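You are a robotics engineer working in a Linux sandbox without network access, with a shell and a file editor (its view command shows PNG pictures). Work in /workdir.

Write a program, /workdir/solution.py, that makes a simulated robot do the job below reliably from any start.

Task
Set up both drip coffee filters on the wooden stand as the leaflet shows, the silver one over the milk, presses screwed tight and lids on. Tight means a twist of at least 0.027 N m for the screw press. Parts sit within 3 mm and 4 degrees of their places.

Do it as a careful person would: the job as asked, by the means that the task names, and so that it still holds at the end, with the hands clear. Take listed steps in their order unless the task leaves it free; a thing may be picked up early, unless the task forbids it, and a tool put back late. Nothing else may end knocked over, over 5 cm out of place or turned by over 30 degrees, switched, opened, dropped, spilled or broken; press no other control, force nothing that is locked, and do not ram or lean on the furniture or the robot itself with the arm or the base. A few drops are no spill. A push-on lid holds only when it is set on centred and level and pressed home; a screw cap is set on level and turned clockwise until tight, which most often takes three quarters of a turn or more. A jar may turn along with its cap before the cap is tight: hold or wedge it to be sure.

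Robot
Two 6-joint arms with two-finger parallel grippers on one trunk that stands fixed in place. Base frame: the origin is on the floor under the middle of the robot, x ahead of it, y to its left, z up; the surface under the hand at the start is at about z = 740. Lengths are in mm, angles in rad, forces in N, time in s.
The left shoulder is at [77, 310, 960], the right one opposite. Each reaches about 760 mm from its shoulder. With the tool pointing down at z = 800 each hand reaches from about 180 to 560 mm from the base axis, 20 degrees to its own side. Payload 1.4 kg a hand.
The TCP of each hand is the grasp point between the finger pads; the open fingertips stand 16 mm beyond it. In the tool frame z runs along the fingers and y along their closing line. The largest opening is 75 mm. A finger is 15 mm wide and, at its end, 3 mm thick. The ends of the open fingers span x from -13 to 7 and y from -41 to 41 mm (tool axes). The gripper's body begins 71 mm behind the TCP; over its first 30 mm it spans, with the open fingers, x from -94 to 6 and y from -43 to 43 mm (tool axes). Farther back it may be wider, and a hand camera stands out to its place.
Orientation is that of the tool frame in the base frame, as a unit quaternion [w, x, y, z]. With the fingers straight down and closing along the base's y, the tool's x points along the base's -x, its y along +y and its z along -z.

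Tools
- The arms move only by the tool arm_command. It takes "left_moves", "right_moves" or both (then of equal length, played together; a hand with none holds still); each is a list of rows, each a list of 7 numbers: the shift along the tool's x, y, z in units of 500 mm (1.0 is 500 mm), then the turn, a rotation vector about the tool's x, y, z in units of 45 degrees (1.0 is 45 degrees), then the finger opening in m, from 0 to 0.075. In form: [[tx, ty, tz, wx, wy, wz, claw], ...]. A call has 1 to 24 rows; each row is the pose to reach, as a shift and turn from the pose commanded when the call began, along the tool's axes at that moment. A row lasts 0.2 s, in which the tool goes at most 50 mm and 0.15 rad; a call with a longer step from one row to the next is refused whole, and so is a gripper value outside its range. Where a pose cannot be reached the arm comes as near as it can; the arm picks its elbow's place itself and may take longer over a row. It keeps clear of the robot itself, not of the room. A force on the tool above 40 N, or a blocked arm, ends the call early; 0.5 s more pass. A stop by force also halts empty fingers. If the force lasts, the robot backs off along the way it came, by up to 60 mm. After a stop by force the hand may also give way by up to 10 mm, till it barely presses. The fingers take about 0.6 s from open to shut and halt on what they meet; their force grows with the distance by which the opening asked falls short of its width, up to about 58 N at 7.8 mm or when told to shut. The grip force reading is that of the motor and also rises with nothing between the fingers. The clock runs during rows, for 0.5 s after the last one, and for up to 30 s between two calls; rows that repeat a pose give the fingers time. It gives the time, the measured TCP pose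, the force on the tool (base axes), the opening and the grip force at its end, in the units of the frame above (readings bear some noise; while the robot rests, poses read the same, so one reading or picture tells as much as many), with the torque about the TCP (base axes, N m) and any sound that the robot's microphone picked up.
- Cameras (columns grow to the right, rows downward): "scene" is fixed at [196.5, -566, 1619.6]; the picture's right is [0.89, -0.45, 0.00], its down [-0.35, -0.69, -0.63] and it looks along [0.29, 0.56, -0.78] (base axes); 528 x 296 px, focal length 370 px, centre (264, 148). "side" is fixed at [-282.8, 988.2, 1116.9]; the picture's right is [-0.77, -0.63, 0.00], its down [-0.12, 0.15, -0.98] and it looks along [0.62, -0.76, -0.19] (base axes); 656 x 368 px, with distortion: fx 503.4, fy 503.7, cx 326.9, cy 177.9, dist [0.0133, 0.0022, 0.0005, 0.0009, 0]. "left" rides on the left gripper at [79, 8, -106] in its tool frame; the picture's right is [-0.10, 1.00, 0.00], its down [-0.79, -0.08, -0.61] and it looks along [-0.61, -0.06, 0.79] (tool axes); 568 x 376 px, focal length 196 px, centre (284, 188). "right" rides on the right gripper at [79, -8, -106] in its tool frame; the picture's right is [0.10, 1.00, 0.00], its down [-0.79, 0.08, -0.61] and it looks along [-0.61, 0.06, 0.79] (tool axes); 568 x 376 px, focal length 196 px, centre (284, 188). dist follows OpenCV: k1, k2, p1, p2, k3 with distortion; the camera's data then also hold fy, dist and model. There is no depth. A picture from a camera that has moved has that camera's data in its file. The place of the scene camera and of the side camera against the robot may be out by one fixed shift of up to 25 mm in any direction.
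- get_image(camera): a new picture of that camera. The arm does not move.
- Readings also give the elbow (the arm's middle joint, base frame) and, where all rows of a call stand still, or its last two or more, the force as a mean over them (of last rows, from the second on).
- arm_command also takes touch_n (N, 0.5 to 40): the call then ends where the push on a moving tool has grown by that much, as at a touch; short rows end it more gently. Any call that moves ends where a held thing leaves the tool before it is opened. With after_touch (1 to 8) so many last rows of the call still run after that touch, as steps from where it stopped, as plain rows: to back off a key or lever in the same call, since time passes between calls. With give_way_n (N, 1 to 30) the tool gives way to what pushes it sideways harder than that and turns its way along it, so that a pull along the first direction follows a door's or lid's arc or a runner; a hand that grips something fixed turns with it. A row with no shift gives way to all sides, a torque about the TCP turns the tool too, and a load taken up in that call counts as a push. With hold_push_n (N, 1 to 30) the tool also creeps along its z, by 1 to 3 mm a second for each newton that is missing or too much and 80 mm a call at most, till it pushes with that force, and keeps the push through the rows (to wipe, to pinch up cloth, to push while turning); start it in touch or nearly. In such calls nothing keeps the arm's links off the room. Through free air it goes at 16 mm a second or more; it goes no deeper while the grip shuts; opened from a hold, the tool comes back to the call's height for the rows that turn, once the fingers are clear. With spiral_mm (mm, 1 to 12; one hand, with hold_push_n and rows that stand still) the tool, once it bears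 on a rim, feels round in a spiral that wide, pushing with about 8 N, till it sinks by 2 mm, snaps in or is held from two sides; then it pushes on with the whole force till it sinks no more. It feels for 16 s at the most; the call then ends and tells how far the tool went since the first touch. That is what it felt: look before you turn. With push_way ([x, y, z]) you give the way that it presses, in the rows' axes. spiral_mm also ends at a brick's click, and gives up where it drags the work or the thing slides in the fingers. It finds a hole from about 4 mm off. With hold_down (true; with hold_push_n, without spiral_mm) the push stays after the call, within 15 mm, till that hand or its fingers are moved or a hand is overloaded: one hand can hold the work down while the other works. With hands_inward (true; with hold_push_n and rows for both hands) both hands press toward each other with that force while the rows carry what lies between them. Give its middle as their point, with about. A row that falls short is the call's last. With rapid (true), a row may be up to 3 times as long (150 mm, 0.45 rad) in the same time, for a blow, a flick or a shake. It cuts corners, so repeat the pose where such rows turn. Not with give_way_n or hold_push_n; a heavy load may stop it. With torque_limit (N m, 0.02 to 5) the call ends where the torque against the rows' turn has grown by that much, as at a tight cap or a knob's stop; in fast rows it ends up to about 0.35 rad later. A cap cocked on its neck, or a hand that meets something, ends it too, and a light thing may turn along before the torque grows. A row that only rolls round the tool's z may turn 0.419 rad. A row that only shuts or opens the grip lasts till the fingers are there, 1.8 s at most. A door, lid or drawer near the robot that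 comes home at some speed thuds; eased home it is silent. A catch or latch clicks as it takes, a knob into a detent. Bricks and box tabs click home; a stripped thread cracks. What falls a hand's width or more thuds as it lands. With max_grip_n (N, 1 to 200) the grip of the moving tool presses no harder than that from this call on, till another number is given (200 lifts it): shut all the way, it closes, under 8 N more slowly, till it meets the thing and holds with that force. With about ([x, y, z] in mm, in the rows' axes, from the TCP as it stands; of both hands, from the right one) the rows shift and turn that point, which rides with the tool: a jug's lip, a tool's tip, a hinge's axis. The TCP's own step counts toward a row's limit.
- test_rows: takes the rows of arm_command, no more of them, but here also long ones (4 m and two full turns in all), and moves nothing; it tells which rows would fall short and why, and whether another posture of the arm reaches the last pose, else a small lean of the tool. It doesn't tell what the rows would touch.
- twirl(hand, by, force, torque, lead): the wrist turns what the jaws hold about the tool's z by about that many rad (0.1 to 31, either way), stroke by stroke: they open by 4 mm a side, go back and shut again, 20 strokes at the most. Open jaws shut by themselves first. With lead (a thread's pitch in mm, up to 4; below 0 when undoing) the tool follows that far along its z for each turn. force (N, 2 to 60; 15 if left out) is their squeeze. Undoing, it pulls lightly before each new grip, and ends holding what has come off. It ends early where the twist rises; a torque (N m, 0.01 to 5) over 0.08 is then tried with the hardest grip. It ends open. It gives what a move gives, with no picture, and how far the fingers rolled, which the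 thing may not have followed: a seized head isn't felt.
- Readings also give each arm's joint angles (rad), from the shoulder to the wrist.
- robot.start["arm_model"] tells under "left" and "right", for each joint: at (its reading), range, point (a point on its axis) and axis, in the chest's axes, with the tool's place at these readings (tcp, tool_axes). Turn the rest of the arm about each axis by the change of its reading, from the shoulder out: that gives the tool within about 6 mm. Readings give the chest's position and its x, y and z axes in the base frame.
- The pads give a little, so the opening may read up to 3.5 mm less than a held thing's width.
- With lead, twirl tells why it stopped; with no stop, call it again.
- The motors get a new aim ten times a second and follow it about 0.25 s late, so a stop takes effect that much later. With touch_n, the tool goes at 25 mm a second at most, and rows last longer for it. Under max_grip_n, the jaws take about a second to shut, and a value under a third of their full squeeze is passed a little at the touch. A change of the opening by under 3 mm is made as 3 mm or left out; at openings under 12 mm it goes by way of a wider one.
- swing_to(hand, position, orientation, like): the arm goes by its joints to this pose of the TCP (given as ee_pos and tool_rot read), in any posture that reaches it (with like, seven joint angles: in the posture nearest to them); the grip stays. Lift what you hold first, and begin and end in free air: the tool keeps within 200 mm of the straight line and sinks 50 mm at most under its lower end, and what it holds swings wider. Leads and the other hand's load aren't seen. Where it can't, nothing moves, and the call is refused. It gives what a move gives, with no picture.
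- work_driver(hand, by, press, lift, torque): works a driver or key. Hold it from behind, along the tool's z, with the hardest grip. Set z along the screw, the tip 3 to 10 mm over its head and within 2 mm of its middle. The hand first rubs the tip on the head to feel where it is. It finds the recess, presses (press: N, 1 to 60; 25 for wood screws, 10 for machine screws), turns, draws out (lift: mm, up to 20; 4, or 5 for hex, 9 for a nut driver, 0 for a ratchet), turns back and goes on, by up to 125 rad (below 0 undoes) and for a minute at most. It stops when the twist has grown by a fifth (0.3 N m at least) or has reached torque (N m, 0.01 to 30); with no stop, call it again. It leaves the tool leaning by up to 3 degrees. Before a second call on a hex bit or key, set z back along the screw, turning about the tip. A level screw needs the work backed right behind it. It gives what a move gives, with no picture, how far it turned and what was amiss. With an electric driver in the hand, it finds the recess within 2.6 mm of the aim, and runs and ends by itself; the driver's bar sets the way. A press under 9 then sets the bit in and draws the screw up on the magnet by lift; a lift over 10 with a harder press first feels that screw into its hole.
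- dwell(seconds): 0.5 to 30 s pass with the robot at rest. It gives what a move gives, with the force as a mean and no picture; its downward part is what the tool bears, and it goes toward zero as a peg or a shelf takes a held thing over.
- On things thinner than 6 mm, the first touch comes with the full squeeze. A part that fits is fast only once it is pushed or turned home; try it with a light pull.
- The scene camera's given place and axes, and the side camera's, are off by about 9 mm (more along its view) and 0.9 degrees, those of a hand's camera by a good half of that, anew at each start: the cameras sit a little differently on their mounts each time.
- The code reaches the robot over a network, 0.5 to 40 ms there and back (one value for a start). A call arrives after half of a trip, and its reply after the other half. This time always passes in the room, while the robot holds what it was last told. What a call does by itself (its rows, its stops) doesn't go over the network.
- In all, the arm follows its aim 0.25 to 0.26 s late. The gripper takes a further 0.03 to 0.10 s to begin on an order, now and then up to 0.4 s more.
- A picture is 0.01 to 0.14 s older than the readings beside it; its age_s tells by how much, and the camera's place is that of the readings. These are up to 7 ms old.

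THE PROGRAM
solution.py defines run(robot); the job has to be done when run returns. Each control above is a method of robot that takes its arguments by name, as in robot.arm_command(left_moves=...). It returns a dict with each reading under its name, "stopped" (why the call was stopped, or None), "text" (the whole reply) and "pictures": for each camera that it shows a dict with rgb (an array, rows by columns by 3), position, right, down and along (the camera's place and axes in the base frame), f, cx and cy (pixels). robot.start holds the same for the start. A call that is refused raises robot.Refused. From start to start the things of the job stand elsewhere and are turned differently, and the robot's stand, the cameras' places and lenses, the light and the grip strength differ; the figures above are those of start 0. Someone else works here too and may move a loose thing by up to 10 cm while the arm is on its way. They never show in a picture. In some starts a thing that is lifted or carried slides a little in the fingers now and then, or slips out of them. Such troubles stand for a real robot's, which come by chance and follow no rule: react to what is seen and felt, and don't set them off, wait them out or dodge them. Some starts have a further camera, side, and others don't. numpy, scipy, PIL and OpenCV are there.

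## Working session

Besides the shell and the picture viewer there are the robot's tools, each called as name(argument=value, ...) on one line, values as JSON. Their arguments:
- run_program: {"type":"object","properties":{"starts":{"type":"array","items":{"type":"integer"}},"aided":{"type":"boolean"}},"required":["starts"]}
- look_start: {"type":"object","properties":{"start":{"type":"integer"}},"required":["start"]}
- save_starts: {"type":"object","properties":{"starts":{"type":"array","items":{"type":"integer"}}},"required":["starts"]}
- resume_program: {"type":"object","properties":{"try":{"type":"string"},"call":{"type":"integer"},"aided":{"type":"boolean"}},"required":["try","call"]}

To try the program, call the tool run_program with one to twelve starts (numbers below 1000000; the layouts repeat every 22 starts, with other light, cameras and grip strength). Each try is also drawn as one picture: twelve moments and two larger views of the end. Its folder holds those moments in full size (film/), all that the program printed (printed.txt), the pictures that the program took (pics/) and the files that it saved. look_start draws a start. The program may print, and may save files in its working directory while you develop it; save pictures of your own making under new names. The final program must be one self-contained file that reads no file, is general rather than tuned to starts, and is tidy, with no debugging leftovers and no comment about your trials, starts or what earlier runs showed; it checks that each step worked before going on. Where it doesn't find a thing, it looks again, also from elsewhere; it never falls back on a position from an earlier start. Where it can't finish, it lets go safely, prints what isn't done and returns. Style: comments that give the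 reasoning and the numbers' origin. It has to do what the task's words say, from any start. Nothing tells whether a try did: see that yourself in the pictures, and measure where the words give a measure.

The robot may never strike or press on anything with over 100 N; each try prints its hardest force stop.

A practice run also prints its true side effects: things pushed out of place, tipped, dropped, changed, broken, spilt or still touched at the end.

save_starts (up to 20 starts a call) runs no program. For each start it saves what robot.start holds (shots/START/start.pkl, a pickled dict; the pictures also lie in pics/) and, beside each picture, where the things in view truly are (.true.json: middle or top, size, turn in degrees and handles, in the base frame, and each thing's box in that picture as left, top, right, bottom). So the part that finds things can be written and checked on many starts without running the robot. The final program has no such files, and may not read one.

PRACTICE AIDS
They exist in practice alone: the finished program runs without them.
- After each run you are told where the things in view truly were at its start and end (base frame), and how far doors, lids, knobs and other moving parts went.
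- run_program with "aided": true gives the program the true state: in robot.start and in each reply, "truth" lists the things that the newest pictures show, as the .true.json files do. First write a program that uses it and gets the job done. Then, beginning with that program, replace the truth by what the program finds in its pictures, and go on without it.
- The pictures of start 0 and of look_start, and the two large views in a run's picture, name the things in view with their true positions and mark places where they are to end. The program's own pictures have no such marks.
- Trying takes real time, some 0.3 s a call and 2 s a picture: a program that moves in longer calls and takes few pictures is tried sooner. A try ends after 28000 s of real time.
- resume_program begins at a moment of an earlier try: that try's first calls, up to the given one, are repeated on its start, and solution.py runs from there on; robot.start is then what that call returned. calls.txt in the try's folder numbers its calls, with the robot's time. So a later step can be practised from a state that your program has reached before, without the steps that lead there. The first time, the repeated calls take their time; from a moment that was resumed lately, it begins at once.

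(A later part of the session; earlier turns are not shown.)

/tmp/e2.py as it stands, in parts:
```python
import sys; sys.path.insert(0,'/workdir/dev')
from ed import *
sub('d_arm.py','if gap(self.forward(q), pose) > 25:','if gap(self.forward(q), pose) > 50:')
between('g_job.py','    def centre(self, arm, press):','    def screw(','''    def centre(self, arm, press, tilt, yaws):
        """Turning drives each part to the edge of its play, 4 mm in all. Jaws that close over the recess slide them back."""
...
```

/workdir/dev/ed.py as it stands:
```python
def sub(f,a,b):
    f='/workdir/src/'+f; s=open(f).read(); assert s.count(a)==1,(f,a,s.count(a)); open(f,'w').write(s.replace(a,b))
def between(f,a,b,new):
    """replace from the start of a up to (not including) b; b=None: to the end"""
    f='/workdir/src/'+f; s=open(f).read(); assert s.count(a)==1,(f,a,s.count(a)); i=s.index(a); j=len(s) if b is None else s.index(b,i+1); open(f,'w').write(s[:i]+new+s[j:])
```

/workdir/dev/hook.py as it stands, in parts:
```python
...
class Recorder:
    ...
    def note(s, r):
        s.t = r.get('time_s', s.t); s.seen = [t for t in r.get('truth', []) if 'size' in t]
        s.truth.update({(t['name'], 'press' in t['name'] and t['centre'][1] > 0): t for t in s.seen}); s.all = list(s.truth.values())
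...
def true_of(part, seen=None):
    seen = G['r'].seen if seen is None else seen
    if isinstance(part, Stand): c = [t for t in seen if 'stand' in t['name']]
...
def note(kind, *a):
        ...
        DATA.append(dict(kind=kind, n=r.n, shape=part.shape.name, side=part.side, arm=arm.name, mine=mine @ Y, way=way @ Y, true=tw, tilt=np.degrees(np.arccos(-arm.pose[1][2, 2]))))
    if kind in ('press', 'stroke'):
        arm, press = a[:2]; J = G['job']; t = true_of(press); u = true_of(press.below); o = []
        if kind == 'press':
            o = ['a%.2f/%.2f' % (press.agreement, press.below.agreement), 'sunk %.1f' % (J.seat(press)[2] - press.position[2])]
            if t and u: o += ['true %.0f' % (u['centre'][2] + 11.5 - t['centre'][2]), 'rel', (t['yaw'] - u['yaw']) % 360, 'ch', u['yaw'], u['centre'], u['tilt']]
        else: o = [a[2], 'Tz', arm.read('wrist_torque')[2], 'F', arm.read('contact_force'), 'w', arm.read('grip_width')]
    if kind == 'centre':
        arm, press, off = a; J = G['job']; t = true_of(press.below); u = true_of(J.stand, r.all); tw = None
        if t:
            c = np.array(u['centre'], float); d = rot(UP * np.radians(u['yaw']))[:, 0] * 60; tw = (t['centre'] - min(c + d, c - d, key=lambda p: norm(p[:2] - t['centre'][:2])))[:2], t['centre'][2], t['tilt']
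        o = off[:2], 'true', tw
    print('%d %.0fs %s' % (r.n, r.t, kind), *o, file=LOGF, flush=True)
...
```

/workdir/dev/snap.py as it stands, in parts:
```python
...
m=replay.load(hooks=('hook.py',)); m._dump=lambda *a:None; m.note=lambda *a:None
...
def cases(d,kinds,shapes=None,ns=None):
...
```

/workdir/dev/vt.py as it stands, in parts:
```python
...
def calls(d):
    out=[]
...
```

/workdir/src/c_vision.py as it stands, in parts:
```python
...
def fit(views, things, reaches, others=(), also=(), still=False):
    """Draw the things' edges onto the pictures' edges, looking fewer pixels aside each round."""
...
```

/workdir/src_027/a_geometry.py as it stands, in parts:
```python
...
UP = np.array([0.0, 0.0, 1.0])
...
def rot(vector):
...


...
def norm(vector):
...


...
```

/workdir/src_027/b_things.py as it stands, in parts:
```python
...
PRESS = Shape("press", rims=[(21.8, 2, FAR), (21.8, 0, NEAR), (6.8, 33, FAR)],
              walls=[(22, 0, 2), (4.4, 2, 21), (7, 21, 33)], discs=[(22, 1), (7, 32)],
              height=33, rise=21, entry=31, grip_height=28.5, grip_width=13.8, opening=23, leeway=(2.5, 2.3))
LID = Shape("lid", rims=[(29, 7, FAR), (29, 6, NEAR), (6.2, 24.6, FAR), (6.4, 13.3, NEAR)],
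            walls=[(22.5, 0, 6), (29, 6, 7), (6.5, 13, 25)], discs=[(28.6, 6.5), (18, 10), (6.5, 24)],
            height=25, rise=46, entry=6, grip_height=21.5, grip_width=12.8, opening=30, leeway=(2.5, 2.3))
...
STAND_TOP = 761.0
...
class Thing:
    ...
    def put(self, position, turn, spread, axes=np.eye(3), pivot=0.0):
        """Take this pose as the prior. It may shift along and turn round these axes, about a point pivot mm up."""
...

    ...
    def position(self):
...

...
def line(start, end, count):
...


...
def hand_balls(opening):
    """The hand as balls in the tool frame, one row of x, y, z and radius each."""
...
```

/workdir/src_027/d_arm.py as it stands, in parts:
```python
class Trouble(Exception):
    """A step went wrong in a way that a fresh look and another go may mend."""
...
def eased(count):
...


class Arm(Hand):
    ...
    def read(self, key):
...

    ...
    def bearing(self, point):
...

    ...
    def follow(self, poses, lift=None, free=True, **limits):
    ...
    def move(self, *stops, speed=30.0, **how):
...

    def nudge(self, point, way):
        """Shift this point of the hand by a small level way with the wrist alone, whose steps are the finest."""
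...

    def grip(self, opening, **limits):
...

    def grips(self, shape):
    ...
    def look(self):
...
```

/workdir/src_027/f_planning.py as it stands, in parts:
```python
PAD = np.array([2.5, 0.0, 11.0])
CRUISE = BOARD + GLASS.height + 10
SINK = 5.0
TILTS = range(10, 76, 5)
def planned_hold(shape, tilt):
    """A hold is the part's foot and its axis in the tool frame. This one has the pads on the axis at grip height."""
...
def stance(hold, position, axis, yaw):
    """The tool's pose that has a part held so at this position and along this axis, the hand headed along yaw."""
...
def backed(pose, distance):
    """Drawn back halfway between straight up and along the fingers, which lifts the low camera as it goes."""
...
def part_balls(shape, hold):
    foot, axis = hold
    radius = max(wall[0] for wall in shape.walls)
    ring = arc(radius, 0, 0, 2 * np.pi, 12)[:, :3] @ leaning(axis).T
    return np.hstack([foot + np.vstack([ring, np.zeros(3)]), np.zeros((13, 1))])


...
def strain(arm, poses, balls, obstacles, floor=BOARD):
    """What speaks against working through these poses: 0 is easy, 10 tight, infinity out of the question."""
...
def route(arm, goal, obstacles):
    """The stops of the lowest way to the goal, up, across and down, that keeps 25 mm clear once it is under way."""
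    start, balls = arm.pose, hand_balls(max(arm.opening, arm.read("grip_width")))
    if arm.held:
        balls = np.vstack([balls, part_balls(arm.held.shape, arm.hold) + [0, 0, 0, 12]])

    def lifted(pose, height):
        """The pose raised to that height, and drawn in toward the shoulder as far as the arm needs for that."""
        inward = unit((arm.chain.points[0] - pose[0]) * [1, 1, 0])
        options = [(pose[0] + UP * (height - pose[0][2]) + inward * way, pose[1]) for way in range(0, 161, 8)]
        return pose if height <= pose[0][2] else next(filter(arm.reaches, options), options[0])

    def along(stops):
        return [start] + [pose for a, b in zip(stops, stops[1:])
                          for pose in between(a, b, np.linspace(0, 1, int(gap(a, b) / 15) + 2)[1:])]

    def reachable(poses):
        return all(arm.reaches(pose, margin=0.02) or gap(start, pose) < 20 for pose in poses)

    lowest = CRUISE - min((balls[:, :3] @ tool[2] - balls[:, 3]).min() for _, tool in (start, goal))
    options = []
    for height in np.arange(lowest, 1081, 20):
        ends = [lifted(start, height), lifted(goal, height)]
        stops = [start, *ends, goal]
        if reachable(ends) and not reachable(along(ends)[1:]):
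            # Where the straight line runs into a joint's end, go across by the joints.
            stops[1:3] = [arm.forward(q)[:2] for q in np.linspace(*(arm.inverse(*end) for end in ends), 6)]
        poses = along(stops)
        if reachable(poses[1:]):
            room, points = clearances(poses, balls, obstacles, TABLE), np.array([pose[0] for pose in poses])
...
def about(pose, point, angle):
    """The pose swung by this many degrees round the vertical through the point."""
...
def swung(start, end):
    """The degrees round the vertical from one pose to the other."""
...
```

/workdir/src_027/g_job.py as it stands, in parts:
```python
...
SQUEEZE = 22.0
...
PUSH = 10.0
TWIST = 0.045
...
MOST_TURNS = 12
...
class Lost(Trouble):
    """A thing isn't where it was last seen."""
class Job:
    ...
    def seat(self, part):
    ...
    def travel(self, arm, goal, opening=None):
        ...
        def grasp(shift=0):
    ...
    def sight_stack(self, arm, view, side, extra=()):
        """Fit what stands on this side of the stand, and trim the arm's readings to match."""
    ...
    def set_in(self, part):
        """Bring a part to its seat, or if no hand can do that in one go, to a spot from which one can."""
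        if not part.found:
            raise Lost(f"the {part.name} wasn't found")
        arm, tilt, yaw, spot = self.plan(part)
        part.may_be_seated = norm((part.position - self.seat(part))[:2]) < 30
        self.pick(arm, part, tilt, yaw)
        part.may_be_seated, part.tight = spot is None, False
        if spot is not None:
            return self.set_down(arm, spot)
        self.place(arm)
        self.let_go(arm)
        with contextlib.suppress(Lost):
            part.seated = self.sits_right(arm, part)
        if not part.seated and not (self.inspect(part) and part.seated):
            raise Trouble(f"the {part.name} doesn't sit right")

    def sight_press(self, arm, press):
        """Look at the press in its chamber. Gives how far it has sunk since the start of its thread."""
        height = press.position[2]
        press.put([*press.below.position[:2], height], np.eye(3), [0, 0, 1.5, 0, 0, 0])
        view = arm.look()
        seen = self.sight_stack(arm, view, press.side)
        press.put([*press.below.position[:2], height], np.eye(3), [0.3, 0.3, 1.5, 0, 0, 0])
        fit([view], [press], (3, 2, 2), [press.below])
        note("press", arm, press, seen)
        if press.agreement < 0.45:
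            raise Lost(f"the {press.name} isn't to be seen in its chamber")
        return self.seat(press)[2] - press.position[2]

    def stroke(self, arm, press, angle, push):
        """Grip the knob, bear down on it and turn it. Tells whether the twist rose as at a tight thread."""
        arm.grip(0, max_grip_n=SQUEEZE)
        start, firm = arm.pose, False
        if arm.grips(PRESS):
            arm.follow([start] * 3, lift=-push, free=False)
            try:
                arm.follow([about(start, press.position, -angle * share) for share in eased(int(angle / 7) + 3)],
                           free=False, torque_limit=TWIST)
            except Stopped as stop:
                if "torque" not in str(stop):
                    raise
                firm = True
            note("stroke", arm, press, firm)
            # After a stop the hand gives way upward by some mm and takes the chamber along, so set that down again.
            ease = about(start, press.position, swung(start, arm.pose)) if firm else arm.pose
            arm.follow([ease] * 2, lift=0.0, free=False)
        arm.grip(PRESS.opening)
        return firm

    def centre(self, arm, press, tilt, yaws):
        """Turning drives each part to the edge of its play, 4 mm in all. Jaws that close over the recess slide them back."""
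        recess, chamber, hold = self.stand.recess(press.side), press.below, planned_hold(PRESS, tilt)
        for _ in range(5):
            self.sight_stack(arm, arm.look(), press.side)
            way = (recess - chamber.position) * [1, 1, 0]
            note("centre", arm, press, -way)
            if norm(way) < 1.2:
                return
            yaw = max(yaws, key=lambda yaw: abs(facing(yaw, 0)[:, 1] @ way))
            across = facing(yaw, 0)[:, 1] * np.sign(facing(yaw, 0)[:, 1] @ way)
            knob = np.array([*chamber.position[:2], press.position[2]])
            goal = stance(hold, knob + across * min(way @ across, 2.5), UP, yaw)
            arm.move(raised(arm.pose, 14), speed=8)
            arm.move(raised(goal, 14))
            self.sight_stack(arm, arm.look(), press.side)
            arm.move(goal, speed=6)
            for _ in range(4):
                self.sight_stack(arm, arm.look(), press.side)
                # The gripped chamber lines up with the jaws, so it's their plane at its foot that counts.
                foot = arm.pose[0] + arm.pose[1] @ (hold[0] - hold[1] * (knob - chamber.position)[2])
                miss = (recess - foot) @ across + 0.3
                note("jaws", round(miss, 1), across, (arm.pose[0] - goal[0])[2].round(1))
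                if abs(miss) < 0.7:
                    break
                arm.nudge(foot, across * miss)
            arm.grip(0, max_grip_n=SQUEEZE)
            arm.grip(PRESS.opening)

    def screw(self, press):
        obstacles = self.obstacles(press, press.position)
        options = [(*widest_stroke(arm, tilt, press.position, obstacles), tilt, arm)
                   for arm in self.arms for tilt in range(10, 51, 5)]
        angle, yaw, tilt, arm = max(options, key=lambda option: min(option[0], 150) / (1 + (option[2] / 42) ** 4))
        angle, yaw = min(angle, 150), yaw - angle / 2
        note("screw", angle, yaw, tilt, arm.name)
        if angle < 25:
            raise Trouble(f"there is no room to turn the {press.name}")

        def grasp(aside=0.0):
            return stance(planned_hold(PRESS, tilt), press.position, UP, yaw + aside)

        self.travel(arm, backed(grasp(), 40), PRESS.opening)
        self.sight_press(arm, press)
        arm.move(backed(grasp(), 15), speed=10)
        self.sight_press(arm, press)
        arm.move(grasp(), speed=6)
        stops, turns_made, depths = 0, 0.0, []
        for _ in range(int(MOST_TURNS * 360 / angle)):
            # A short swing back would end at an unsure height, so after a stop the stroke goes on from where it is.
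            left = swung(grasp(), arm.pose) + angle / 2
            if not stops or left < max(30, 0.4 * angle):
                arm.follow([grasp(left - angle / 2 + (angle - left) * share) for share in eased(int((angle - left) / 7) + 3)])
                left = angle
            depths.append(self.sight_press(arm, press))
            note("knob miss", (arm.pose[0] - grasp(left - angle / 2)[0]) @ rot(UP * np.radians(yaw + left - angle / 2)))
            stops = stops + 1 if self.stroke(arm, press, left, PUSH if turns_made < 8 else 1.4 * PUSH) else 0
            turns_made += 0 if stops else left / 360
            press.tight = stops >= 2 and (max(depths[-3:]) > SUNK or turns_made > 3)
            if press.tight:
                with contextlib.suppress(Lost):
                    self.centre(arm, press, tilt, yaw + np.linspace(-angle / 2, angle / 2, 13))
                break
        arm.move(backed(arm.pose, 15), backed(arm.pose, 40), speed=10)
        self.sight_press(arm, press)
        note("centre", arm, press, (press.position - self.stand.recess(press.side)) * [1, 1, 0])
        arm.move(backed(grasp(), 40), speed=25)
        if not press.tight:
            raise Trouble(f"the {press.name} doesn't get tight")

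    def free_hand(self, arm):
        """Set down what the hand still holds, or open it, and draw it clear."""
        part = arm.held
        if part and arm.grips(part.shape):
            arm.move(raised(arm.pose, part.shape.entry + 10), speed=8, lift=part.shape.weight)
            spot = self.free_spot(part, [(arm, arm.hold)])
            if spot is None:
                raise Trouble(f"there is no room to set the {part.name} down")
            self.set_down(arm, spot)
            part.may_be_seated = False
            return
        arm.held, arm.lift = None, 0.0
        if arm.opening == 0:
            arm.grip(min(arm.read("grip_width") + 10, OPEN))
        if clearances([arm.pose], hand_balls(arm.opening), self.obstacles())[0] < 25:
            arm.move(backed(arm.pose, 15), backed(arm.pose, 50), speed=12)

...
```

```bash
cd /workdir && cat > /tmp/e3.py <<'E'
import sys; sys.path.insert(0,'/workdir/dev')
from ed import *
between('g_job.py','    def centre(self, arm, press, tilt, yaws):','    def screw(','')
sub('g_job.py','''            if press.tight:
                with contextlib.suppress(Lost):
                    self.centre(arm, press, tilt, yaw + np.linspace(-angle / 2, angle / 2, 13))
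                break
        arm.move(backed(arm.pose, 15), backed(arm.pose, 40), speed=10)
        self.sight_press(arm, press)
        note("centre", arm, press, (press.position - self.stand.recess(press.side)) * [1, 1, 0])
''','''            if press.tight:
                break
        arm.move(backed(arm.pose, 15), backed(arm.pose, 40), speed=10)
''')
sub('g_job.py','''    def free_hand(self, arm):''','''    def centre(self, lid):
        """Turning and setting in drive each part to the edge of its play, up to 5 mm in all at the lid.

        Jaws that close on its knob right over the recess slide the stack back, along their closing line."""
        recess, obstacles = self.stand.recess(lid.side), self.obstacles(lid, lid.position)

        def way_home():
            return (recess - lid.position) * [1, 1, 0]

        for _ in range(4):
            note("centre", None, lid, -way_home())
            if norm(way_home()) < 1.5:
                return
            options = []
            for arm, tilt, aside in itertools.product(self.arms, range(15, 51, 5), range(-80, 81, 10)):
                pose = stance(planned_hold(LID, tilt), lid.position + way_home(), UP, arm.bearing(recess) + aside)
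                cost = strain(arm, [pose, backed(pose, 60)], hand_balls(LID.opening), obstacles) + abs(tilt - 25) / 15
                options.append((cost + 5 * norm(np.cross(way_home(), pose[1][:, 1])) + 2 * arm.parked, arm, pose))
            cost, arm, pose = min(options, key=lambda option: option[0])
            if not np.isfinite(cost):
                return
            self.travel(arm, backed(pose, 60), LID.opening)
            self.sight_stack(arm, arm.look(), lid.side)
            # From close by too little of the stand is in view, so there the way counts from the lid.
            across = pose[1][:, 1]
            slide = way_home() @ across
            note("centre", arm, lid, -way_home())
            arm.move(backed(pose, 15), pose, speed=10)
            for _ in range(4):
                self.sight_stack(arm, arm.look(), lid.side)
                pad = arm.pose[0] + arm.pose[1] @ PAD
                miss = (lid.position - pad) @ across + slide
                note("jaws", round(slide, 1), round(miss, 1), across, (arm.pose[0] - pose[0])[2].round(1))
                if abs(miss) < 0.7:
                    break
                arm.nudge(pad, across * miss)
            arm.grip(0, max_grip_n=SQUEEZE)
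            arm.grip(LID.opening)
            arm.move(backed(arm.pose, 15), backed(arm.pose, 60), speed=12)
            self.sight_stack(arm, arm.look(), lid.side)
        note("centre", None, lid, -way_home())

    def free_hand(self, arm):''')
sub('g_job.py','''            raise Trouble(f"the {part.name} doesn't sit right")
''','''            raise Trouble(f"the {part.name} doesn't sit right")
        if part.shape is LID:
            self.sight_stack(arm, arm.look(), part.side)
            self.centre(part)
''')
# press in shade
between('g_job.py','    def sight_press(self, arm, press):','    def stroke(','''    def sight_press(self, arm, press):
        """Look at the press in its chamber. Tells whether it is to be made out, which in the hand's shade it may not be."""
        height = press.position[2]
        press.put([*press.below.position[:2], height], np.eye(3), [0, 0, 1.5, 0, 0, 0])
        view = arm.look()
        seen = self.sight_stack(arm, view, press.side)
        press.put([*press.below.position[:2], height], np.eye(3), [0.3, 0.3, 1.5, 0, 0, 0])
        fit([view], [press], (3, 2, 2), [press.below])
        note("press", arm, press, seen)
        if press.agreement < 0.52:
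            press.put([*press.below.position[:2], height], np.eye(3), np.zeros(6))
        return press.agreement >= 0.52

''')
between('g_job.py','''        self.travel(arm, backed(grasp(), 40), PRESS.opening)''','''        for _ in range(int(MOST_TURNS''','''        self.travel(arm, backed(grasp(), 40), PRESS.opening)
        seen = self.sight_press(arm, press)
        arm.move(backed(grasp(), 15), speed=10)
        if not (self.sight_press(arm, press) or seen):
            raise Lost(f"the {press.name} isn't to be seen in its chamber")
        arm.move(grasp(), speed=6)
        stops, misses, turns_made, depths = 0, 0, 0.0, []
''')
between('g_job.py','''            depths.append(self.sight_press(arm, press))''','''            press.tight = stops >= 2''','''            self.sight_press(arm, press)
            depths.append(self.seat(press)[2] - press.position[2])
            note("knob miss", (arm.pose[0] - grasp(left - angle / 2)[0]) @ rot(UP * np.radians(yaw + left - angle / 2)))
            arm.grip(0, max_grip_n=SQUEEZE)
            if arm.grips(PRESS):
                stops = stops + 1 if self.stroke(arm, press, left, PUSH if turns_made < 8 else 1.4 * PUSH) else 0
                turns_made += 0 if stops else left / 360
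            else:
                stops, misses = 0, misses + 1
            arm.grip(PRESS.opening)
            if misses > 2:
                raise Trouble(f"the {press.name} isn't between the pads")
''')
between('g_job.py','    def stroke(self, arm, press, angle, push):','    def screw(','''    def stroke(self, arm, press, angle, push):
        """Bear down on the gripped knob and turn it. Tells whether the twist rose as at a tight thread."""
        start, firm = arm.pose, False
        arm.follow([start] * 3, lift=-push, free=False)
        try:
            arm.follow([about(start, press.position, -angle * share) for share in eased(int(angle / 7) + 3)],
                       free=False, torque_limit=TWIST)
        except Stopped as stop:
            if "torque" not in str(stop):
                raise
            firm = True
        note("stroke", arm, press, firm)
        # After a stop the hand gives way upward by some mm and takes the chamber along, so set that down again.
        ease = about(start, press.position, swung(start, arm.pose)) if firm else arm.pose
        arm.follow([ease] * 2, lift=0.0, free=False)
        return firm

''')
# low carrying
sub('f_planning.py','''part_balls(arm.held.shape, arm.hold) + [0, 0, 0, 12]])''','''part_balls(arm.held.shape, arm.hold)])''')
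sub('f_planning.py','''np.zeros((13, 1))])''','''np.ones((13, 1))])''')
sub('f_planning.py','''    lowest = CRUISE - min(''','''    lowest = (CARRY if arm.held else CRUISE) - min(''')
sub('f_planning.py','''np.arange(lowest, 1081, 20)''','''np.arange(lowest, 1081, 10)''')
sub('f_planning.py','''SINK = 5.0''','''CARRY = STAND_TOP + 25
SINK = 5.0''')
s=open('/workdir/dev/hook.py').read()
s=s.replace("t = true_of(press.below); u = true_of(J.stand, r.all); tw = None","t = true_of(press); u = true_of(J.stand, r.all); tw = None; ch = true_of(press.below)")
s=s.replace("[:2], t['centre'][2], t['tilt']","[:2], t['centre'][2], t['tilt'], ch and (np.subtract(ch['centre'], t['centre'])[:2], ch['tilt'])")
open('/workdir/dev/hook.py','w').write(s)
E
python /tmp/e3.py; dev/build.sh dev/hook.py dev/e2.py; sed -n '/^def route/,/^def about/p' src/f_planning.py | head -12
cat > dev/t38.py <<'E'
"""routes with a held part: height of the foot over the table"""
from snap import *
import glob,os
for d in sorted(sum([glob.glob(f'/workdir/runs/{p}*') for p in sys.argv[1:]],[])):
    d=os.path.basename(d); C=vt.calls(d); o=[]; last=None
    for name,n,J,arm,part in cases(d,['sight_seat']):
        if part is last: continue
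        last=part; goal=arm.pose; arm.trim=np.zeros(6)
        k=max(i for i in range(n-1) if C[i][0]=='get_image'); arm.reading=C[k-1][2]
        S=m.route(arm,goal,J.obstacles(part)); o.append('%s%d'%(part.shape.name[0],max((p+t@arm.hold[0])[2] for p,t in S)-748))
    print(d[-7:],*o)
E
python dev/t38.py 027 025
```

```text
1717 solution.py
def route(arm, goal, obstacles):
    """The stops of the lowest way to the goal, up, across and down, that keeps 25 mm clear once it is under way."""
    start, balls = arm.pose, hand_balls(max(arm.opening, arm.read("grip_width")))
    if arm.held:
        balls = np.vstack([balls, part_balls(arm.held.shape, arm.hold)])

    def lifted(pose, height):
        """The pose raised to that height, and drawn in toward the shoulder as far as the arm needs for that."""
        inward = unit((arm.chain.points[0] - pose[0]) * [1, 1, 0])
        options = [(pose[0] + UP * (height - pose[0][2]) + inward * way, pose[1]) for way in range(0, 161, 8)]
        return pose if height <= pose[0][2] else next(filter(arm.reaches, options), options[0])

start22 g41 g39 s119 s119 c123 c129 p169 p167 l169 l168
start23 g41 g80 s120 s120 c124 c123 p165 p166 l167 l166
start24 g44 g43 s119 s115 c124 c121 p168 p169 l173 l166
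start25 g39 g42 s114 s112 c124 c124 p168 p166 l167 l167
start26 g39 g39 s119
start27 g41 g41 s113 s129 c122 c123 p167 p166 l170 l169
start28 g40 g41 s114 s129 c123 c123 p172 p166 l172 l165
start29 g79 g49 s111 s114 c123 c123 p166 p164 l165 l164
start30
start31 g59 g39 s114 s112 c124 c123 p168 p167 l171 l167
start34 g42 g41 s114 s112 c121 c123 p175 p167 l169 l174
start38 g42 g42 s113 s111 c123 c125 p166 p169 l169 l169
start41 g47 g41 s119 s129 c120 c121 p169 p169 l168 l169
start42 g41 g47 s114 s113 c123
start44 g41 g39 s111 s119 c123 c129 p169 p166 l172 l167
start45 g40 g69 s120 s120 c124 c123 p168 p165 l167 l166
start46 g43 g41 s119 s115 c123 c121 p169 p169 l165 l165
start47 g41 g41 s112 s113 c122 c123 p167 p165 l167 l171
start48 g40
start49 g42 g42 s114 s129 c123 c122 p165 p167 l167 l166
```

run_program(starts=[50,51,52,53,54,55,56,57,58,59], aided=true)

```text
start 50: the program ran to its end; ended at 1171 s after 719 calls; force stops 0; side effects: none; picture: runs/028_start50/film.png
truly, at the start (base frame, mm): wooden coffee stand middle [508.0, 31.0, 750.0], turned 89.0 degrees; glass of condensed milk middle [672.0, 309.0, 789.0], turned 43.0 degrees; silver filter saucer middle [472.0, -151.0, 756.0], turned -169.0 degrees; silver filter chamber middle [479.0, 389.0, 774.0], turned 93.0 degrees; silver filter lid middle [494.0, 473.0, 760.0], turned 69.0 degrees; empty coffee tumbler middle [581.0, -220.0, 789.0], turned -118.0 degrees; red filter saucer middle [479.0, 291.0, 756.0], turned 6.0 degrees; red filter chamber middle [665.0, -294.0, 774.0], turned -19.0 degrees; red filter lid middle [442.0, -293.0, 760.0], turned 3.0 degrees; screw press middle [574.0, 400.0, 764.0], turned 97.0 degrees; screw press middle [543.0, -345.0, 764.0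], turned 140.0 degrees; coffee glass board middle [572.0, 350.0, 744.0], turned -90.0 degrees; yellow t-shirt middle [594.0, -520.0, 777.0], its own corners (two of the hem, then the upper outer ends) [[590.0, -441.0, 746.0], [598.0, -513.0, 746.0], [496.0, -569.0, 746.0], [671.0, -466.0, 746.0]], the middle of its top edge [571.0, -604.0, 750.0], 21% lying open; blue washing trug middle [585.0, -517.0, 782.0], turned 180.0 degrees; drip filter board middle [557.0, -257.0, 744.0], turned -91.0 degrees
truly, at the end (base frame, mm): wooden coffee stand middle [508.0, 31.0, 750.0], turned 89.0 degrees; glass of condensed milk middle [510.0, 91.0, 792.0], turned 16.0 degrees; silver filter saucer middle [509.0, 91.0, 835.0], turned -144.0 degrees; silver filter chamber middle [508.0, 91.0, 861.0], turned 40.0 degrees; silver filter lid middle [508.0, 92.0, 894.0], turned 22.0 degrees; empty coffee tumbler middle [507.0, -29.0, 792.0], turned -97.0 degrees; red filter saucer middle [508.0, -28.0, 835.0], turned -30.0 degrees; red filter chamber middle [507.0, -29.0, 861.0], turned 10.0 degrees; red filter lid middle [506.0, -29.0, 894.0], turned 33.0 degrees; screw press middle [508.0, 91.0, 868.0], turned 45.0 degrees; screw press middle [507.0, -29.0, 868.0], turned 178.0 degrees; blue washing trug middle [585.0, -517.0, 782.0], turned 180.0 degrees; yellow t-shirt middle [594.0, -520.0, 777.0], its own corners (two of the hem, then the upper outer ends) [[590.0, -441.0, 746.0], [598.0, -513.0, 746.0], [496.0, -569.0, 746.0], [671.0, -466.0, 746.0]], the middle of its top edge [571.0, -604.0, 750.0], 21% lying open; coffee glass board middle [572.0, 350.0, 744.0], turned -90.0 degrees; drip filter board middle [557.0, -257.0, 744.0], turned -91.0 degrees
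Both filters are set up.

start 51: the program ran to its end; ended at 1260 s after 774 calls; force stops 0; side effects: none; picture: runs/028_start51/film.png
truly, at the start (base frame, mm): wooden coffee stand middle [462.0, 29.0, 750.0], turned 15.0 degrees; glass of condensed milk middle [653.0, 175.0, 789.0], turned -87.0 degrees; silver filter saucer middle [509.0, -185.0, 756.0], turned 128.0 degrees; silver filter chamber middle [554.0, 179.0, 774.0], turned -179.0 degrees; silver filter lid middle [530.0, 346.0, 760.0], turned 24.0 degrees; empty coffee tumbler middle [622.0, -223.0, 789.0], turned -173.0 degrees; red filter saucer middle [457.0, 221.0, 756.0], turned 67.0 degrees; red filter chamber middle [653.0, -335.0, 774.0], turned -60.0 degrees; red filter lid middle [513.0, -401.0, 760.0], turned 84.0 degrees; screw press middle [440.0, 410.0, 763.0], turned 47.0 degrees; screw press middle [504.0, -310.0, 764.0], turned -48.0 degrees; blue washing trug middle [585.0, -567.0, 782.0], turned 180.0 degrees; coffee glass board middle [560.0, 272.0, 744.0], turned -90.0 degrees; yellow t-shirt middle [594.0, -570.0, 777.0], its own corners (two of the hem, then the upper outer ends) [[590.0, -491.0, 746.0], [598.0, -563.0, 746.0], [496.0, -619.0, 746.0], [671.0, -516.0, 746.0]], the middle of its top edge [571.0, -654.0, 750.0], 21% lying open; drip filter board middle [572.0, -312.0, 744.0], turned -90.0 degrees
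truly, at the end (base frame, mm): wooden coffee stand middle [462.0, 29.0, 750.0], turned 15.0 degrees; glass of condensed milk middle [521.0, 45.0, 792.0], turned -107.0 degrees; silver filter saucer middle [519.0, 44.0, 835.0], turned 163.0 degrees; silver filter chamber middle [519.0, 44.0, 861.0], turned 155.0 degrees; silver filter lid middle [519.0, 44.0, 894.0], turned -11.0 degrees; empty coffee tumbler middle [405.0, 14.0, 792.0], turned -141.0 degrees; red filter saucer middle [403.0, 13.0, 835.0], turned 23.0 degrees; red filter chamber middle [404.0, 13.0, 861.0], turned -46.0 degrees; red filter lid middle [403.0, 12.0, 894.0], turned 140.0 degrees; screw press middle [519.0, 44.0, 868.0], turned -2.0 degrees; screw press middle [404.0, 13.0, 868.0], turned -37.0 degrees; blue washing trug middle [585.0, -567.0, 782.0], turned 180.0 degrees; yellow t-shirt middle [594.0, -570.0, 777.0], its own corners (two of the hem, then the upper outer ends) [[590.0, -491.0, 746.0], [598.0, -563.0, 746.0], [496.0, -619.0, 746.0], [671.0, -516.0, 746.0]], the middle of its top edge [571.0, -654.0, 750.0], 21% lying open; drip filter board middle [572.0, -312.0, 744.0], turned -90.0 degrees; coffee glass board middle [560.0, 272.0, 744.0], turned -90.0 degrees
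Both filters are set up.

start 52: the program ran to its end; ended at 1227 s after 763 calls; force stops 0; side effects: none; picture: runs/028_start52/film.png
truly, at the start (base frame, mm): wooden coffee stand middle [462.0, 62.0, 750.0], turned -89.0 degrees; glass of condensed milk middle [615.0, 256.0, 789.0], turned -66.0 degrees; silver filter saucer middle [449.0, -180.0, 756.0], turned 25.0 degrees; silver filter chamber middle [598.0, 429.0, 774.0], turned 24.0 degrees; silver filter lid middle [492.0, 489.0, 758.0], turned -92.0 degrees; empty coffee tumbler middle [690.0, -227.0, 789.0], turned -45.0 degrees; red filter saucer middle [461.0, 301.0, 756.0], turned -78.0 degrees; red filter chamber middle [638.0, -310.0, 774.0], turned 81.0 degrees; red filter lid middle [553.0, -189.0, 760.0], turned 113.0 degrees; screw press middle [690.0, 427.0, 764.0], turned 84.0 degrees; screw press middle [530.0, -323.0, 764.0], turned 57.0 degrees; blue washing trug middle [585.0, -517.0, 782.0], turned 180.0 degrees; yellow t-shirt middle [594.0, -520.0, 777.0], its own corners (two of the hem, then the upper outer ends) [[590.0, -441.0, 746.0], [598.0, -513.0, 746.0], [496.0, -569.0, 746.0], [671.0, -466.0, 746.0]], the middle of its top edge [571.0, -604.0, 750.0], 21% lying open; drip filter board middle [572.0, -262.0, 744.0], turned -90.0 degrees; coffee glass board middle [572.0, 350.0, 744.0], turned -90.0 degrees
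truly, at the end (base frame, mm): wooden coffee stand middle [462.0, 61.0, 750.0], turned -89.0 degrees; glass of condensed milk middle [462.0, 120.0, 792.0], turned -87.0 degrees; silver filter saucer middle [462.0, 122.0, 835.0], turned -7.0 degrees; silver filter chamber middle [461.0, 121.0, 861.0], turned -78.0 degrees; silver filter lid middle [460.0, 122.0, 894.0], turned -141.0 degrees; empty coffee tumbler middle [463.0, 1.0, 792.0], turned -17.0 degrees; red filter saucer middle [462.0, 2.0, 835.0], turned -118.0 degrees; red filter chamber middle [462.0, 2.0, 861.0], turned 108.0 degrees; red filter lid middle [461.0, 3.0, 894.0], turned 137.0 degrees; screw press middle [461.0, 121.0, 868.0], turned -26.0 degrees; screw press middle [462.0, 2.0, 868.0], turned 87.0 degrees; blue washing trug middle [585.0, -517.0, 782.0], turned 180.0 degrees; yellow t-shirt middle [594.0, -520.0, 777.0], its own corners (two of the hem, then the upper outer ends) [[590.0, -441.0, 746.0], [598.0, -513.0, 746.0], [496.0, -569.0, 746.0], [671.0, -466.0, 746.0]], the middle of its top edge [571.0, -604.0, 750.0], 21% lying open; coffee glass board middle [572.0, 350.0, 744.0], turned -90.0 degrees; drip filter board middle [572.0, -262.0, 744.0], turned -90.0 degrees
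Setback: the silver filter's chamber isn't where it was.
Both filters are set up.

start 53: the program ran to its end; ended at 1164 s after 758 calls; force stops 0; side effects: none; picture: runs/028_start53/film.png
truly, at the start (base frame, mm): wooden coffee stand middle [488.0, 7.0, 750.0], turned 168.0 degrees; glass of condensed milk middle [651.0, 180.0, 789.0], turned 138.0 degrees; silver filter saucer middle [468.0, -173.0, 756.0], turned 50.0 degrees; silver filter chamber middle [665.0, 295.0, 774.0], turned 165.0 degrees; silver filter lid middle [500.0, 358.0, 760.0], turned -57.0 degrees; empty coffee tumbler middle [558.0, -366.0, 789.0], turned -112.0 degrees; red filter saucer middle [478.0, 224.0, 756.0], turned -48.0 degrees; red filter chamber middle [676.0, -361.0, 774.0], turned 132.0 degrees; red filter lid middle [452.0, -327.0, 760.0], turned 87.0 degrees; screw press middle [615.0, 389.0, 764.0], turned -154.0 degrees; screw press middle [582.0, -281.0, 764.0], turned 180.0 degrees; blue washing trug middle [585.0, -567.0, 782.0], turned 180.0 degrees; yellow t-shirt middle [594.0, -570.0, 777.0], its own corners (two of the hem, then the upper outer ends) [[590.0, -491.0, 746.0], [598.0, -563.0, 746.0], [496.0, -619.0, 746.0], [671.0, -516.0, 746.0]], the middle of its top edge [571.0, -654.0, 750.0], 21% lying open; drip filter board middle [560.0, -282.0, 744.0], turned -89.0 degrees; coffee glass board middle [569.0, 277.0, 744.0], turned -87.0 degrees
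truly, at the end (base frame, mm): wooden coffee stand middle [488.0, 7.0, 750.0], turned 168.0 degrees; glass of condensed milk middle [431.0, 20.0, 792.0], turned 112.0 degrees; silver filter saucer middle [431.0, 20.0, 835.0], turned 75.0 degrees; silver filter chamber middle [430.0, 19.0, 861.0], turned 117.0 degrees; silver filter lid middle [429.0, 19.0, 894.0], turned -100.0 degrees; empty coffee tumbler middle [546.0, -5.0, 792.0], turned -74.0 degrees; red filter saucer middle [545.0, -6.0, 835.0], turned -75.0 degrees; red filter chamber middle [544.0, -7.0, 861.0], turned 165.0 degrees; red filter lid middle [545.0, -6.0, 894.0], turned 124.0 degrees; screw press middle [430.0, 19.0, 868.0], turned 148.0 degrees; blue washing trug middle [585.0, -567.0, 782.0], turned 180.0 degrees; yellow t-shirt middle [594.0, -570.0, 777.0], its own corners (two of the hem, then the upper outer ends) [[590.0, -491.0, 746.0], [598.0, -563.0, 746.0], [496.0, -619.0, 746.0], [671.0, -516.0, 746.0]], the middle of its top edge [571.0, -654.0, 750.0], 21% lying open; drip filter board middle [560.0, -282.0, 744.0], turned -89.0 degrees; coffee glass board middle [569.0, 277.0, 744.0], turned -87.0 degrees
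Both filters are set up.

start 54: the program ran to its end; ended at 1158 s after 722 calls; force stops 0; side effects: none; picture: runs/028_start54/film.png
truly, at the start (base frame, mm): wooden coffee stand middle [509.0, -72.0, 750.0], turned -149.0 degrees; glass of condensed milk middle [678.0, 179.0, 789.0], turned -28.0 degrees; silver filter saucer middle [451.0, -299.0, 756.0], turned -176.0 degrees; silver filter chamber middle [567.0, 138.0, 774.0], turned 151.0 degrees; silver filter lid middle [463.0, 288.0, 760.0], turned -106.0 degrees; empty coffee tumbler middle [623.0, -324.0, 789.0], turned 130.0 degrees; red filter saucer middle [515.0, 388.0, 754.0], turned 9.0 degrees; red filter chamber middle [603.0, -435.0, 774.0], turned -91.0 degrees; red filter lid middle [473.0, -391.0, 760.0], turned -79.0 degrees; screw press middle [471.0, 183.0, 764.0], turned -66.0 degrees; screw press middle [574.0, -235.0, 764.0], turned -88.0 degrees; coffee glass board middle [572.0, 250.0, 744.0], turned -90.0 degrees; drip filter board middle [572.0, -362.0, 744.0], turned -90.0 degrees; yellow t-shirt middle [594.0, -620.0, 777.0], its own corners (two of the hem, then the upper outer ends) [[590.0, -541.0, 746.0], [598.0, -613.0, 746.0], [496.0, -669.0, 746.0], [671.0, -566.0, 746.0]], the middle of its top edge [571.0, -704.0, 750.0], 21% lying open; blue washing trug middle [585.0, -617.0, 782.0], turned 180.0 degrees
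truly, at the end (base frame, mm): wooden coffee stand middle [509.0, -72.0, 750.0], turned -149.0 degrees; glass of condensed milk middle [560.0, -42.0, 792.0], turned -52.0 degrees; silver filter saucer middle [560.0, -41.0, 835.0], turned -121.0 degrees; silver filter chamber middle [559.0, -41.0, 861.0], turned 157.0 degrees; silver filter lid middle [558.0, -41.0, 894.0], turned -138.0 degrees; empty coffee tumbler middle [458.0, -104.0, 792.0], turned 157.0 degrees; red filter saucer middle [456.0, -104.0, 835.0], turned -47.0 degrees; red filter chamber middle [458.0, -104.0, 861.0], turned -60.0 degrees; red filter lid middle [457.0, -104.0, 894.0], turned -40.0 degrees; screw press middle [559.0, -41.0, 868.0], turned -61.0 degrees; screw press middle [458.0, -104.0, 868.0], turned -79.0 degrees; drip filter board middle [572.0, -362.0, 744.0], turned -90.0 degrees; blue washing trug middle [585.0, -617.0, 782.0], turned 180.0 degrees; yellow t-shirt middle [594.0, -620.0, 777.0], its own corners (two of the hem, then the upper outer ends) [[590.0, -541.0, 746.0], [598.0, -613.0, 746.0], [496.0, -669.0, 746.0], [671.0, -566.0, 746.0]], the middle of its top edge [571.0, -704.0, 750.0], 21% lying open; coffee glass board middle [572.0, 250.0, 744.0], turned -90.0 degrees
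Both filters are set up.

start 55: the program ran to its end; ended at 1270 s after 772 calls; force stops 0; side effects: none; picture: runs/028_start55/film.png
truly, at the start (base frame, mm): wooden coffee stand middle [495.0, -15.0, 750.0], turned -158.0 degrees; glass of condensed milk middle [585.0, 174.0, 789.0], turned 22.0 degrees; silver filter saucer middle [525.0, -184.0, 756.0], turned 17.0 degrees; silver filter chamber middle [549.0, 387.0, 774.0], turned 14.0 degrees; silver filter lid middle [651.0, 429.0, 760.0], turned 117.0 degrees; empty coffee tumbler middle [711.0, -191.0, 787.0], turned 50.0 degrees; red filter saucer middle [462.0, 184.0, 756.0], turned -135.0 degrees; red filter chamber middle [695.0, -399.0, 774.0], turned -17.0 degrees; red filter lid middle [491.0, -331.0, 760.0], turned 175.0 degrees; screw press middle [476.0, 419.0, 764.0], turned 85.0 degrees; screw press middle [564.0, -278.0, 764.0], turned -63.0 degrees; coffee glass board middle [556.0, 298.0, 744.0], turned -87.0 degrees; blue washing trug middle [585.0, -567.0, 782.0], turned 180.0 degrees; yellow t-shirt middle [594.0, -570.0, 777.0], its own corners (two of the hem, then the upper outer ends) [[590.0, -491.0, 746.0], [598.0, -563.0, 746.0], [496.0, -619.0, 746.0], [671.0, -516.0, 746.0]], the middle of its top edge [571.0, -654.0, 750.0], 21% lying open; drip filter board middle [572.0, -312.0, 744.0], turned -90.0 degrees
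truly, at the end (base frame, mm): wooden coffee stand middle [495.0, -15.0, 750.0], turned -158.0 degrees; glass of condensed milk middle [550.0, 8.0, 792.0], turned 3.0 degrees; silver filter saucer middle [550.0, 7.0, 835.0], turned 34.0 degrees; silver filter chamber middle [550.0, 5.0, 861.0], turned -23.0 degrees; silver filter lid middle [549.0, 6.0, 894.0], turned 74.0 degrees; empty coffee tumbler middle [441.0, -38.0, 792.0], turned 84.0 degrees; red filter saucer middle [439.0, -38.0, 835.0], turned -168.0 degrees; red filter chamber middle [440.0, -38.0, 861.0], turned 26.0 degrees; red filter lid middle [439.0, -38.0, 894.0], turned -145.0 degrees; screw press middle [550.0, 5.0, 868.0], turned 43.0 degrees; screw press middle [440.0, -38.0, 868.0], turned -53.0 degrees; blue washing trug middle [585.0, -567.0, 782.0], turned 180.0 degrees; yellow t-shirt middle [594.0, -570.0, 777.0], its own corners (two of the hem, then the upper outer ends) [[590.0, -491.0, 746.0], [598.0, -563.0, 746.0], [496.0, -619.0, 746.0], [671.0, -516.0, 746.0]], the middle of its top edge [571.0, -654.0, 750.0], 21% lying open; coffee glass board middle [556.0, 298.0, 744.0], turned -87.0 degrees; drip filter board middle [572.0, -312.0, 744.0], turned -90.0 degrees
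Both filters are set up.

start 56: the program ran to its end; ended at 1251 s after 762 calls; force stops 0; side effects: none; picture: runs/028_start56/film.png
truly, at the start (base frame, mm): wooden coffee stand middle [527.0, -26.0, 750.0], turned 156.0 degrees; glass of condensed milk middle [633.0, 173.0, 789.0], turned 143.0 degrees; silver filter saucer middle [523.0, -211.0, 756.0], turned 78.0 degrees; silver filter chamber middle [637.0, 298.0, 774.0], turned 173.0 degrees; silver filter lid middle [520.0, 397.0, 760.0], turned 26.0 degrees; empty coffee tumbler middle [709.0, -298.0, 787.0], turned 145.0 degrees; red filter saucer middle [478.0, 181.0, 756.0], turned -78.0 degrees; red filter chamber middle [603.0, -401.0, 774.0], turned 161.0 degrees; red filter lid middle [451.0, -384.0, 760.0], turned 91.0 degrees; screw press middle [462.0, 297.0, 764.0], turned -127.0 degrees; screw press middle [504.0, -310.0, 764.0], turned -142.0 degrees; coffee glass board middle [556.0, 290.0, 744.0], turned -98.0 degrees; yellow t-shirt middle [594.0, -570.0, 777.0], its own corners (two of the hem, then the upper outer ends) [[590.0, -491.0, 746.0], [598.0, -563.0, 746.0], [496.0, -619.0, 746.0], [671.0, -516.0, 746.0]], the middle of its top edge [571.0, -654.0, 750.0], 21% lying open; blue washing trug middle [585.0, -567.0, 782.0], turned 180.0 degrees; drip filter board middle [572.0, -312.0, 744.0], turned -90.0 degrees
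truly, at the end (base frame, mm): wooden coffee stand middle [527.0, -26.0, 750.0], turned 156.0 degrees; glass of condensed milk middle [471.0, -2.0, 792.0], turned 119.0 degrees; silver filter saucer middle [470.0, -3.0, 835.0], turned 97.0 degrees; silver filter chamber middle [471.0, -3.0, 861.0], turned 123.0 degrees; silver filter lid middle [470.0, -2.0, 894.0], turned -23.0 degrees; empty coffee tumbler middle [581.0, -51.0, 792.0], turned 168.0 degrees; red filter saucer middle [582.0, -50.0, 835.0], turned -102.0 degrees; red filter chamber middle [581.0, -51.0, 861.0], turned -90.0 degrees; red filter lid middle [581.0, -51.0, 894.0], turned 129.0 degrees; screw press middle [471.0, -3.0, 868.0], turned -175.0 degrees; screw press middle [581.0, -51.0, 868.0], turned -94.0 degrees; coffee glass board middle [556.0, 290.0, 744.0], turned -98.0 degrees; blue washing trug middle [585.0, -567.0, 782.0], turned 180.0 degrees; yellow t-shirt middle [594.0, -570.0, 777.0], its own corners (two of the hem, then the upper outer ends) [[590.0, -491.0, 746.0], [598.0, -563.0, 746.0], [496.0, -619.0, 746.0], [671.0, -516.0, 746.0]], the middle of its top edge [571.0, -654.0, 750.0], 21% lying open; drip filter board middle [572.0, -312.0, 744.0], turned -90.0 degrees
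Both filters are set up.

start 57: the program ran to its end; ended at 1267 s after 766 calls; force stops 0; side effects: none; picture: runs/028_start57/film.png
truly, at the start (base frame, mm): wooden coffee stand middle [531.0, 34.0, 750.0], turned 59.0 degrees; glass of condensed milk middle [641.0, 297.0, 789.0], turned -82.0 degrees; silver filter saucer middle [480.0, -178.0, 756.0], turned -117.0 degrees; silver filter chamber middle [489.0, 378.0, 774.0], turned -60.0 degrees; silver filter lid middle [510.0, 482.0, 760.0], turned 130.0 degrees; empty coffee tumbler middle [650.0, -162.0, 789.0], turned 159.0 degrees; red filter saucer middle [486.0, 252.0, 756.0], turned 45.0 degrees; red filter chamber middle [664.0, -329.0, 774.0], turned 146.0 degrees; red filter lid middle [482.0, -334.0, 760.0], turned 10.0 degrees; screw press middle [601.0, 367.0, 764.0], turned -99.0 degrees; screw press middle [577.0, -302.0, 764.0], turned -44.0 degrees; coffee glass board middle [556.0, 360.0, 744.0], turned -82.0 degrees; blue washing trug middle [585.0, -517.0, 782.0], turned 180.0 degrees; yellow t-shirt middle [594.0, -520.0, 777.0], its own corners (two of the hem, then the upper outer ends) [[590.0, -441.0, 746.0], [598.0, -513.0, 746.0], [496.0, -569.0, 746.0], [671.0, -466.0, 746.0]], the middle of its top edge [571.0, -604.0, 750.0], 21% lying open; drip filter board middle [572.0, -262.0, 744.0], turned -90.0 degrees
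truly, at the end (base frame, mm): wooden coffee stand middle [531.0, 34.0, 750.0], turned 59.0 degrees; glass of condensed milk middle [563.0, 86.0, 792.0], turned -108.0 degrees; silver filter saucer middle [562.0, 84.0, 835.0], turned -85.0 degrees; silver filter chamber middle [562.0, 85.0, 861.0], turned -103.0 degrees; silver filter lid middle [561.0, 85.0, 894.0], turned 85.0 degrees; empty coffee tumbler middle [499.0, -17.0, 792.0], turned 176.0 degrees; red filter saucer middle [498.0, -18.0, 835.0], turned 0.0 degrees; red filter chamber middle [499.0, -18.0, 861.0], turned 175.0 degrees; red filter lid middle [500.0, -18.0, 894.0], turned 49.0 degrees; screw press middle [562.0, 85.0, 868.0], turned -137.0 degrees; screw press middle [499.0, -18.0, 868.0], turned -27.0 degrees; coffee glass board middle [556.0, 360.0, 744.0], turned -82.0 degrees; blue washing trug middle [585.0, -517.0, 782.0], turned 180.0 degrees; yellow t-shirt middle [594.0, -520.0, 777.0], its own corners (two of the hem, then the upper outer ends) [[590.0, -441.0, 746.0], [598.0, -513.0, 746.0], [496.0, -569.0, 746.0], [671.0, -466.0, 746.0]], the middle of its top edge [571.0, -604.0, 750.0], 21% lying open; drip filter board middle [572.0, -262.0, 744.0], turned -90.0 degrees
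Both filters are set up.

start 58: the program ran to its end; ended at 1182 s after 750 calls; force stops 0; side effects: none; picture: runs/028_start58/film.png
truly, at the start (base frame, mm): wooden coffee stand middle [530.0, 25.0, 750.0], turned -77.0 degrees; glass of condensed milk middle [582.0, 203.0, 789.0], turned -111.0 degrees; silver filter saucer middle [437.0, -218.0, 754.0], turned -37.0 degrees; silver filter chamber middle [654.0, 408.0, 774.0], turned -44.0 degrees; silver filter lid middle [557.0, 432.0, 760.0], turned 137.0 degrees; empty coffee tumbler middle [583.0, -229.0, 789.0], turned 41.0 degrees; red filter saucer middle [525.0, 318.0, 756.0], turned -52.0 degrees; red filter chamber middle [658.0, -331.0, 774.0], turned -44.0 degrees; red filter lid middle [468.0, -360.0, 760.0], turned 121.0 degrees; screw press middle [631.0, 311.0, 764.0], turned 50.0 degrees; screw press middle [565.0, -390.0, 764.0], turned 170.0 degrees; blue washing trug middle [585.0, -567.0, 782.0], turned 180.0 degrees; yellow t-shirt middle [594.0, -570.0, 777.0], its own corners (two of the hem, then the upper outer ends) [[590.0, -491.0, 746.0], [598.0, -563.0, 746.0], [496.0, -619.0, 746.0], [671.0, -516.0, 746.0]], the middle of its top edge [571.0, -654.0, 750.0], 21% lying open; drip filter board middle [572.0, -312.0, 744.0], turned -90.0 degrees; coffee glass board middle [564.0, 314.0, 744.0], turned -91.0 degrees
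truly, at the end (base frame, mm): wooden coffee stand middle [530.0, 24.0, 750.0], turned -77.0 degrees; glass of condensed milk middle [516.0, 83.0, 792.0], turned -127.0 degrees; silver filter saucer middle [515.0, 85.0, 835.0], turned -60.0 degrees; silver filter chamber middle [516.0, 84.0, 861.0], turned -95.0 degrees; silver filter lid middle [517.0, 84.0, 894.0], turned 97.0 degrees; empty coffee tumbler middle [541.0, -34.0, 792.0], turned 62.0 degrees; red filter saucer middle [541.0, -34.0, 835.0], turned -96.0 degrees; red filter chamber middle [540.0, -35.0, 861.0], turned -18.0 degrees; red filter lid middle [540.0, -35.0, 894.0], turned 159.0 degrees; screw press middle [516.0, 84.0, 868.0], turned 7.0 degrees; screw press middle [540.0, -35.0, 868.0], turned -156.0 degrees; coffee glass board middle [564.0, 314.0, 744.0], turned -91.0 degrees; blue washing trug middle [585.0, -567.0, 782.0], turned 180.0 degrees; yellow t-shirt middle [594.0, -570.0, 777.0], its own corners (two of the hem, then the upper outer ends) [[590.0, -491.0, 746.0], [598.0, -563.0, 746.0], [496.0, -619.0, 746.0], [671.0, -516.0, 746.0]], the middle of its top edge [571.0, -654.0, 750.0], 21% lying open; drip filter board middle [572.0, -312.0, 744.0], turned -90.0 degrees
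Both filters are set up.

start 59: the program ran to its end; ended at 1800 s after 1164 calls; force stops 0; side effects: none; picture: runs/028_start59/film.png
truly, at the start (base frame, mm): wooden coffee stand middle [456.0, 5.0, 750.0], turned -69.0 degrees; glass of condensed milk middle [611.0, 201.0, 789.0], turned -78.0 degrees; silver filter saucer middle [469.0, -234.0, 756.0], turned 39.0 degrees; silver filter chamber middle [657.0, 403.0, 774.0], turned -5.0 degrees; silver filter lid middle [443.0, 411.0, 757.0], turned -7.0 degrees; empty coffee tumbler middle [652.0, -225.0, 789.0], turned -170.0 degrees; red filter saucer middle [463.0, 215.0, 756.0], turned -105.0 degrees; red filter chamber middle [707.0, -338.0, 772.0], turned 36.0 degrees; red filter lid middle [525.0, -386.0, 760.0], turned -87.0 degrees; screw press middle [639.0, 277.0, 764.0], turned -123.0 degrees; screw press middle [569.0, -191.0, 764.0], turned -99.0 degrees; drip filter board middle [572.0, -312.0, 744.0], turned -90.0 degrees; coffee glass board middle [578.0, 284.0, 744.0], turned -91.0 degrees
truly, at the end (base frame, mm): wooden coffee stand middle [456.0, 5.0, 750.0], turned -69.0 degrees; glass of condensed milk middle [436.0, 61.0, 792.0], turned -101.0 degrees; silver filter saucer middle [436.0, 62.0, 835.0], turned 74.0 degrees; silver filter chamber middle [657.0, 403.0, 774.0], turned -5.0 degrees; silver filter lid middle [443.0, 411.0, 757.0], turned -7.0 degrees; empty coffee tumbler middle [477.0, -50.0, 792.0], turned -143.0 degrees; red filter saucer middle [477.0, -51.0, 835.0], turned -133.0 degrees; red filter chamber middle [593.0, -247.0, 774.0], turned 69.0 degrees; red filter lid middle [525.0, -386.0, 760.0], turned -87.0 degrees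; screw press middle [639.0, 277.0, 764.0], turned -123.0 degrees; screw press middle [569.0, -191.0, 764.0], turned -99.0 degrees; blue washing trug middle [585.0, -567.0, 782.0], turned 180.0 degrees; yellow t-shirt middle [594.0, -570.0, 777.0], its own corners (two of the hem, then the upper outer ends) [[590.0, -491.0, 746.0], [598.0, -563.0, 746.0], [496.0, -619.0, 746.0], [671.0, -516.0, 746.0]], the middle of its top edge [571.0, -654.0, 750.0], 21% lying open; drip filter board middle [572.0, -312.0, 744.0], turned -90.0 degrees; coffee glass board middle [578.0, 284.0, 744.0], turned -91.0 degrees
Setback: the red filter's glass isn't where it was.
Setback: the right arm was stopped: stopped in row 14 (right hand): the held thing left the tool; the commanded pose is now the measured one.
Setback: the red filter's chamber wasn't found.
Setback: the red filter's chamber wasn't found.
Setback: the red filter's chamber wasn't found.
Setback: the red filter's chamber wasn't found.
Setback: the red filter's chamber wasn't found.
Setback: the red filter's chamber wasn't found.
Setback: the red filter's chamber wasn't found.
Not done: the red filter's chamber isn't in its place.
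Not done: the silver filter's chamber isn't in its place.
Not done: the red filter's press isn't in its place.
Not done: the silver filter's press isn't in its place.
Not done: the red filter's lid isn't in its place.
Not done: the silver filter's lid isn't in its place.
```

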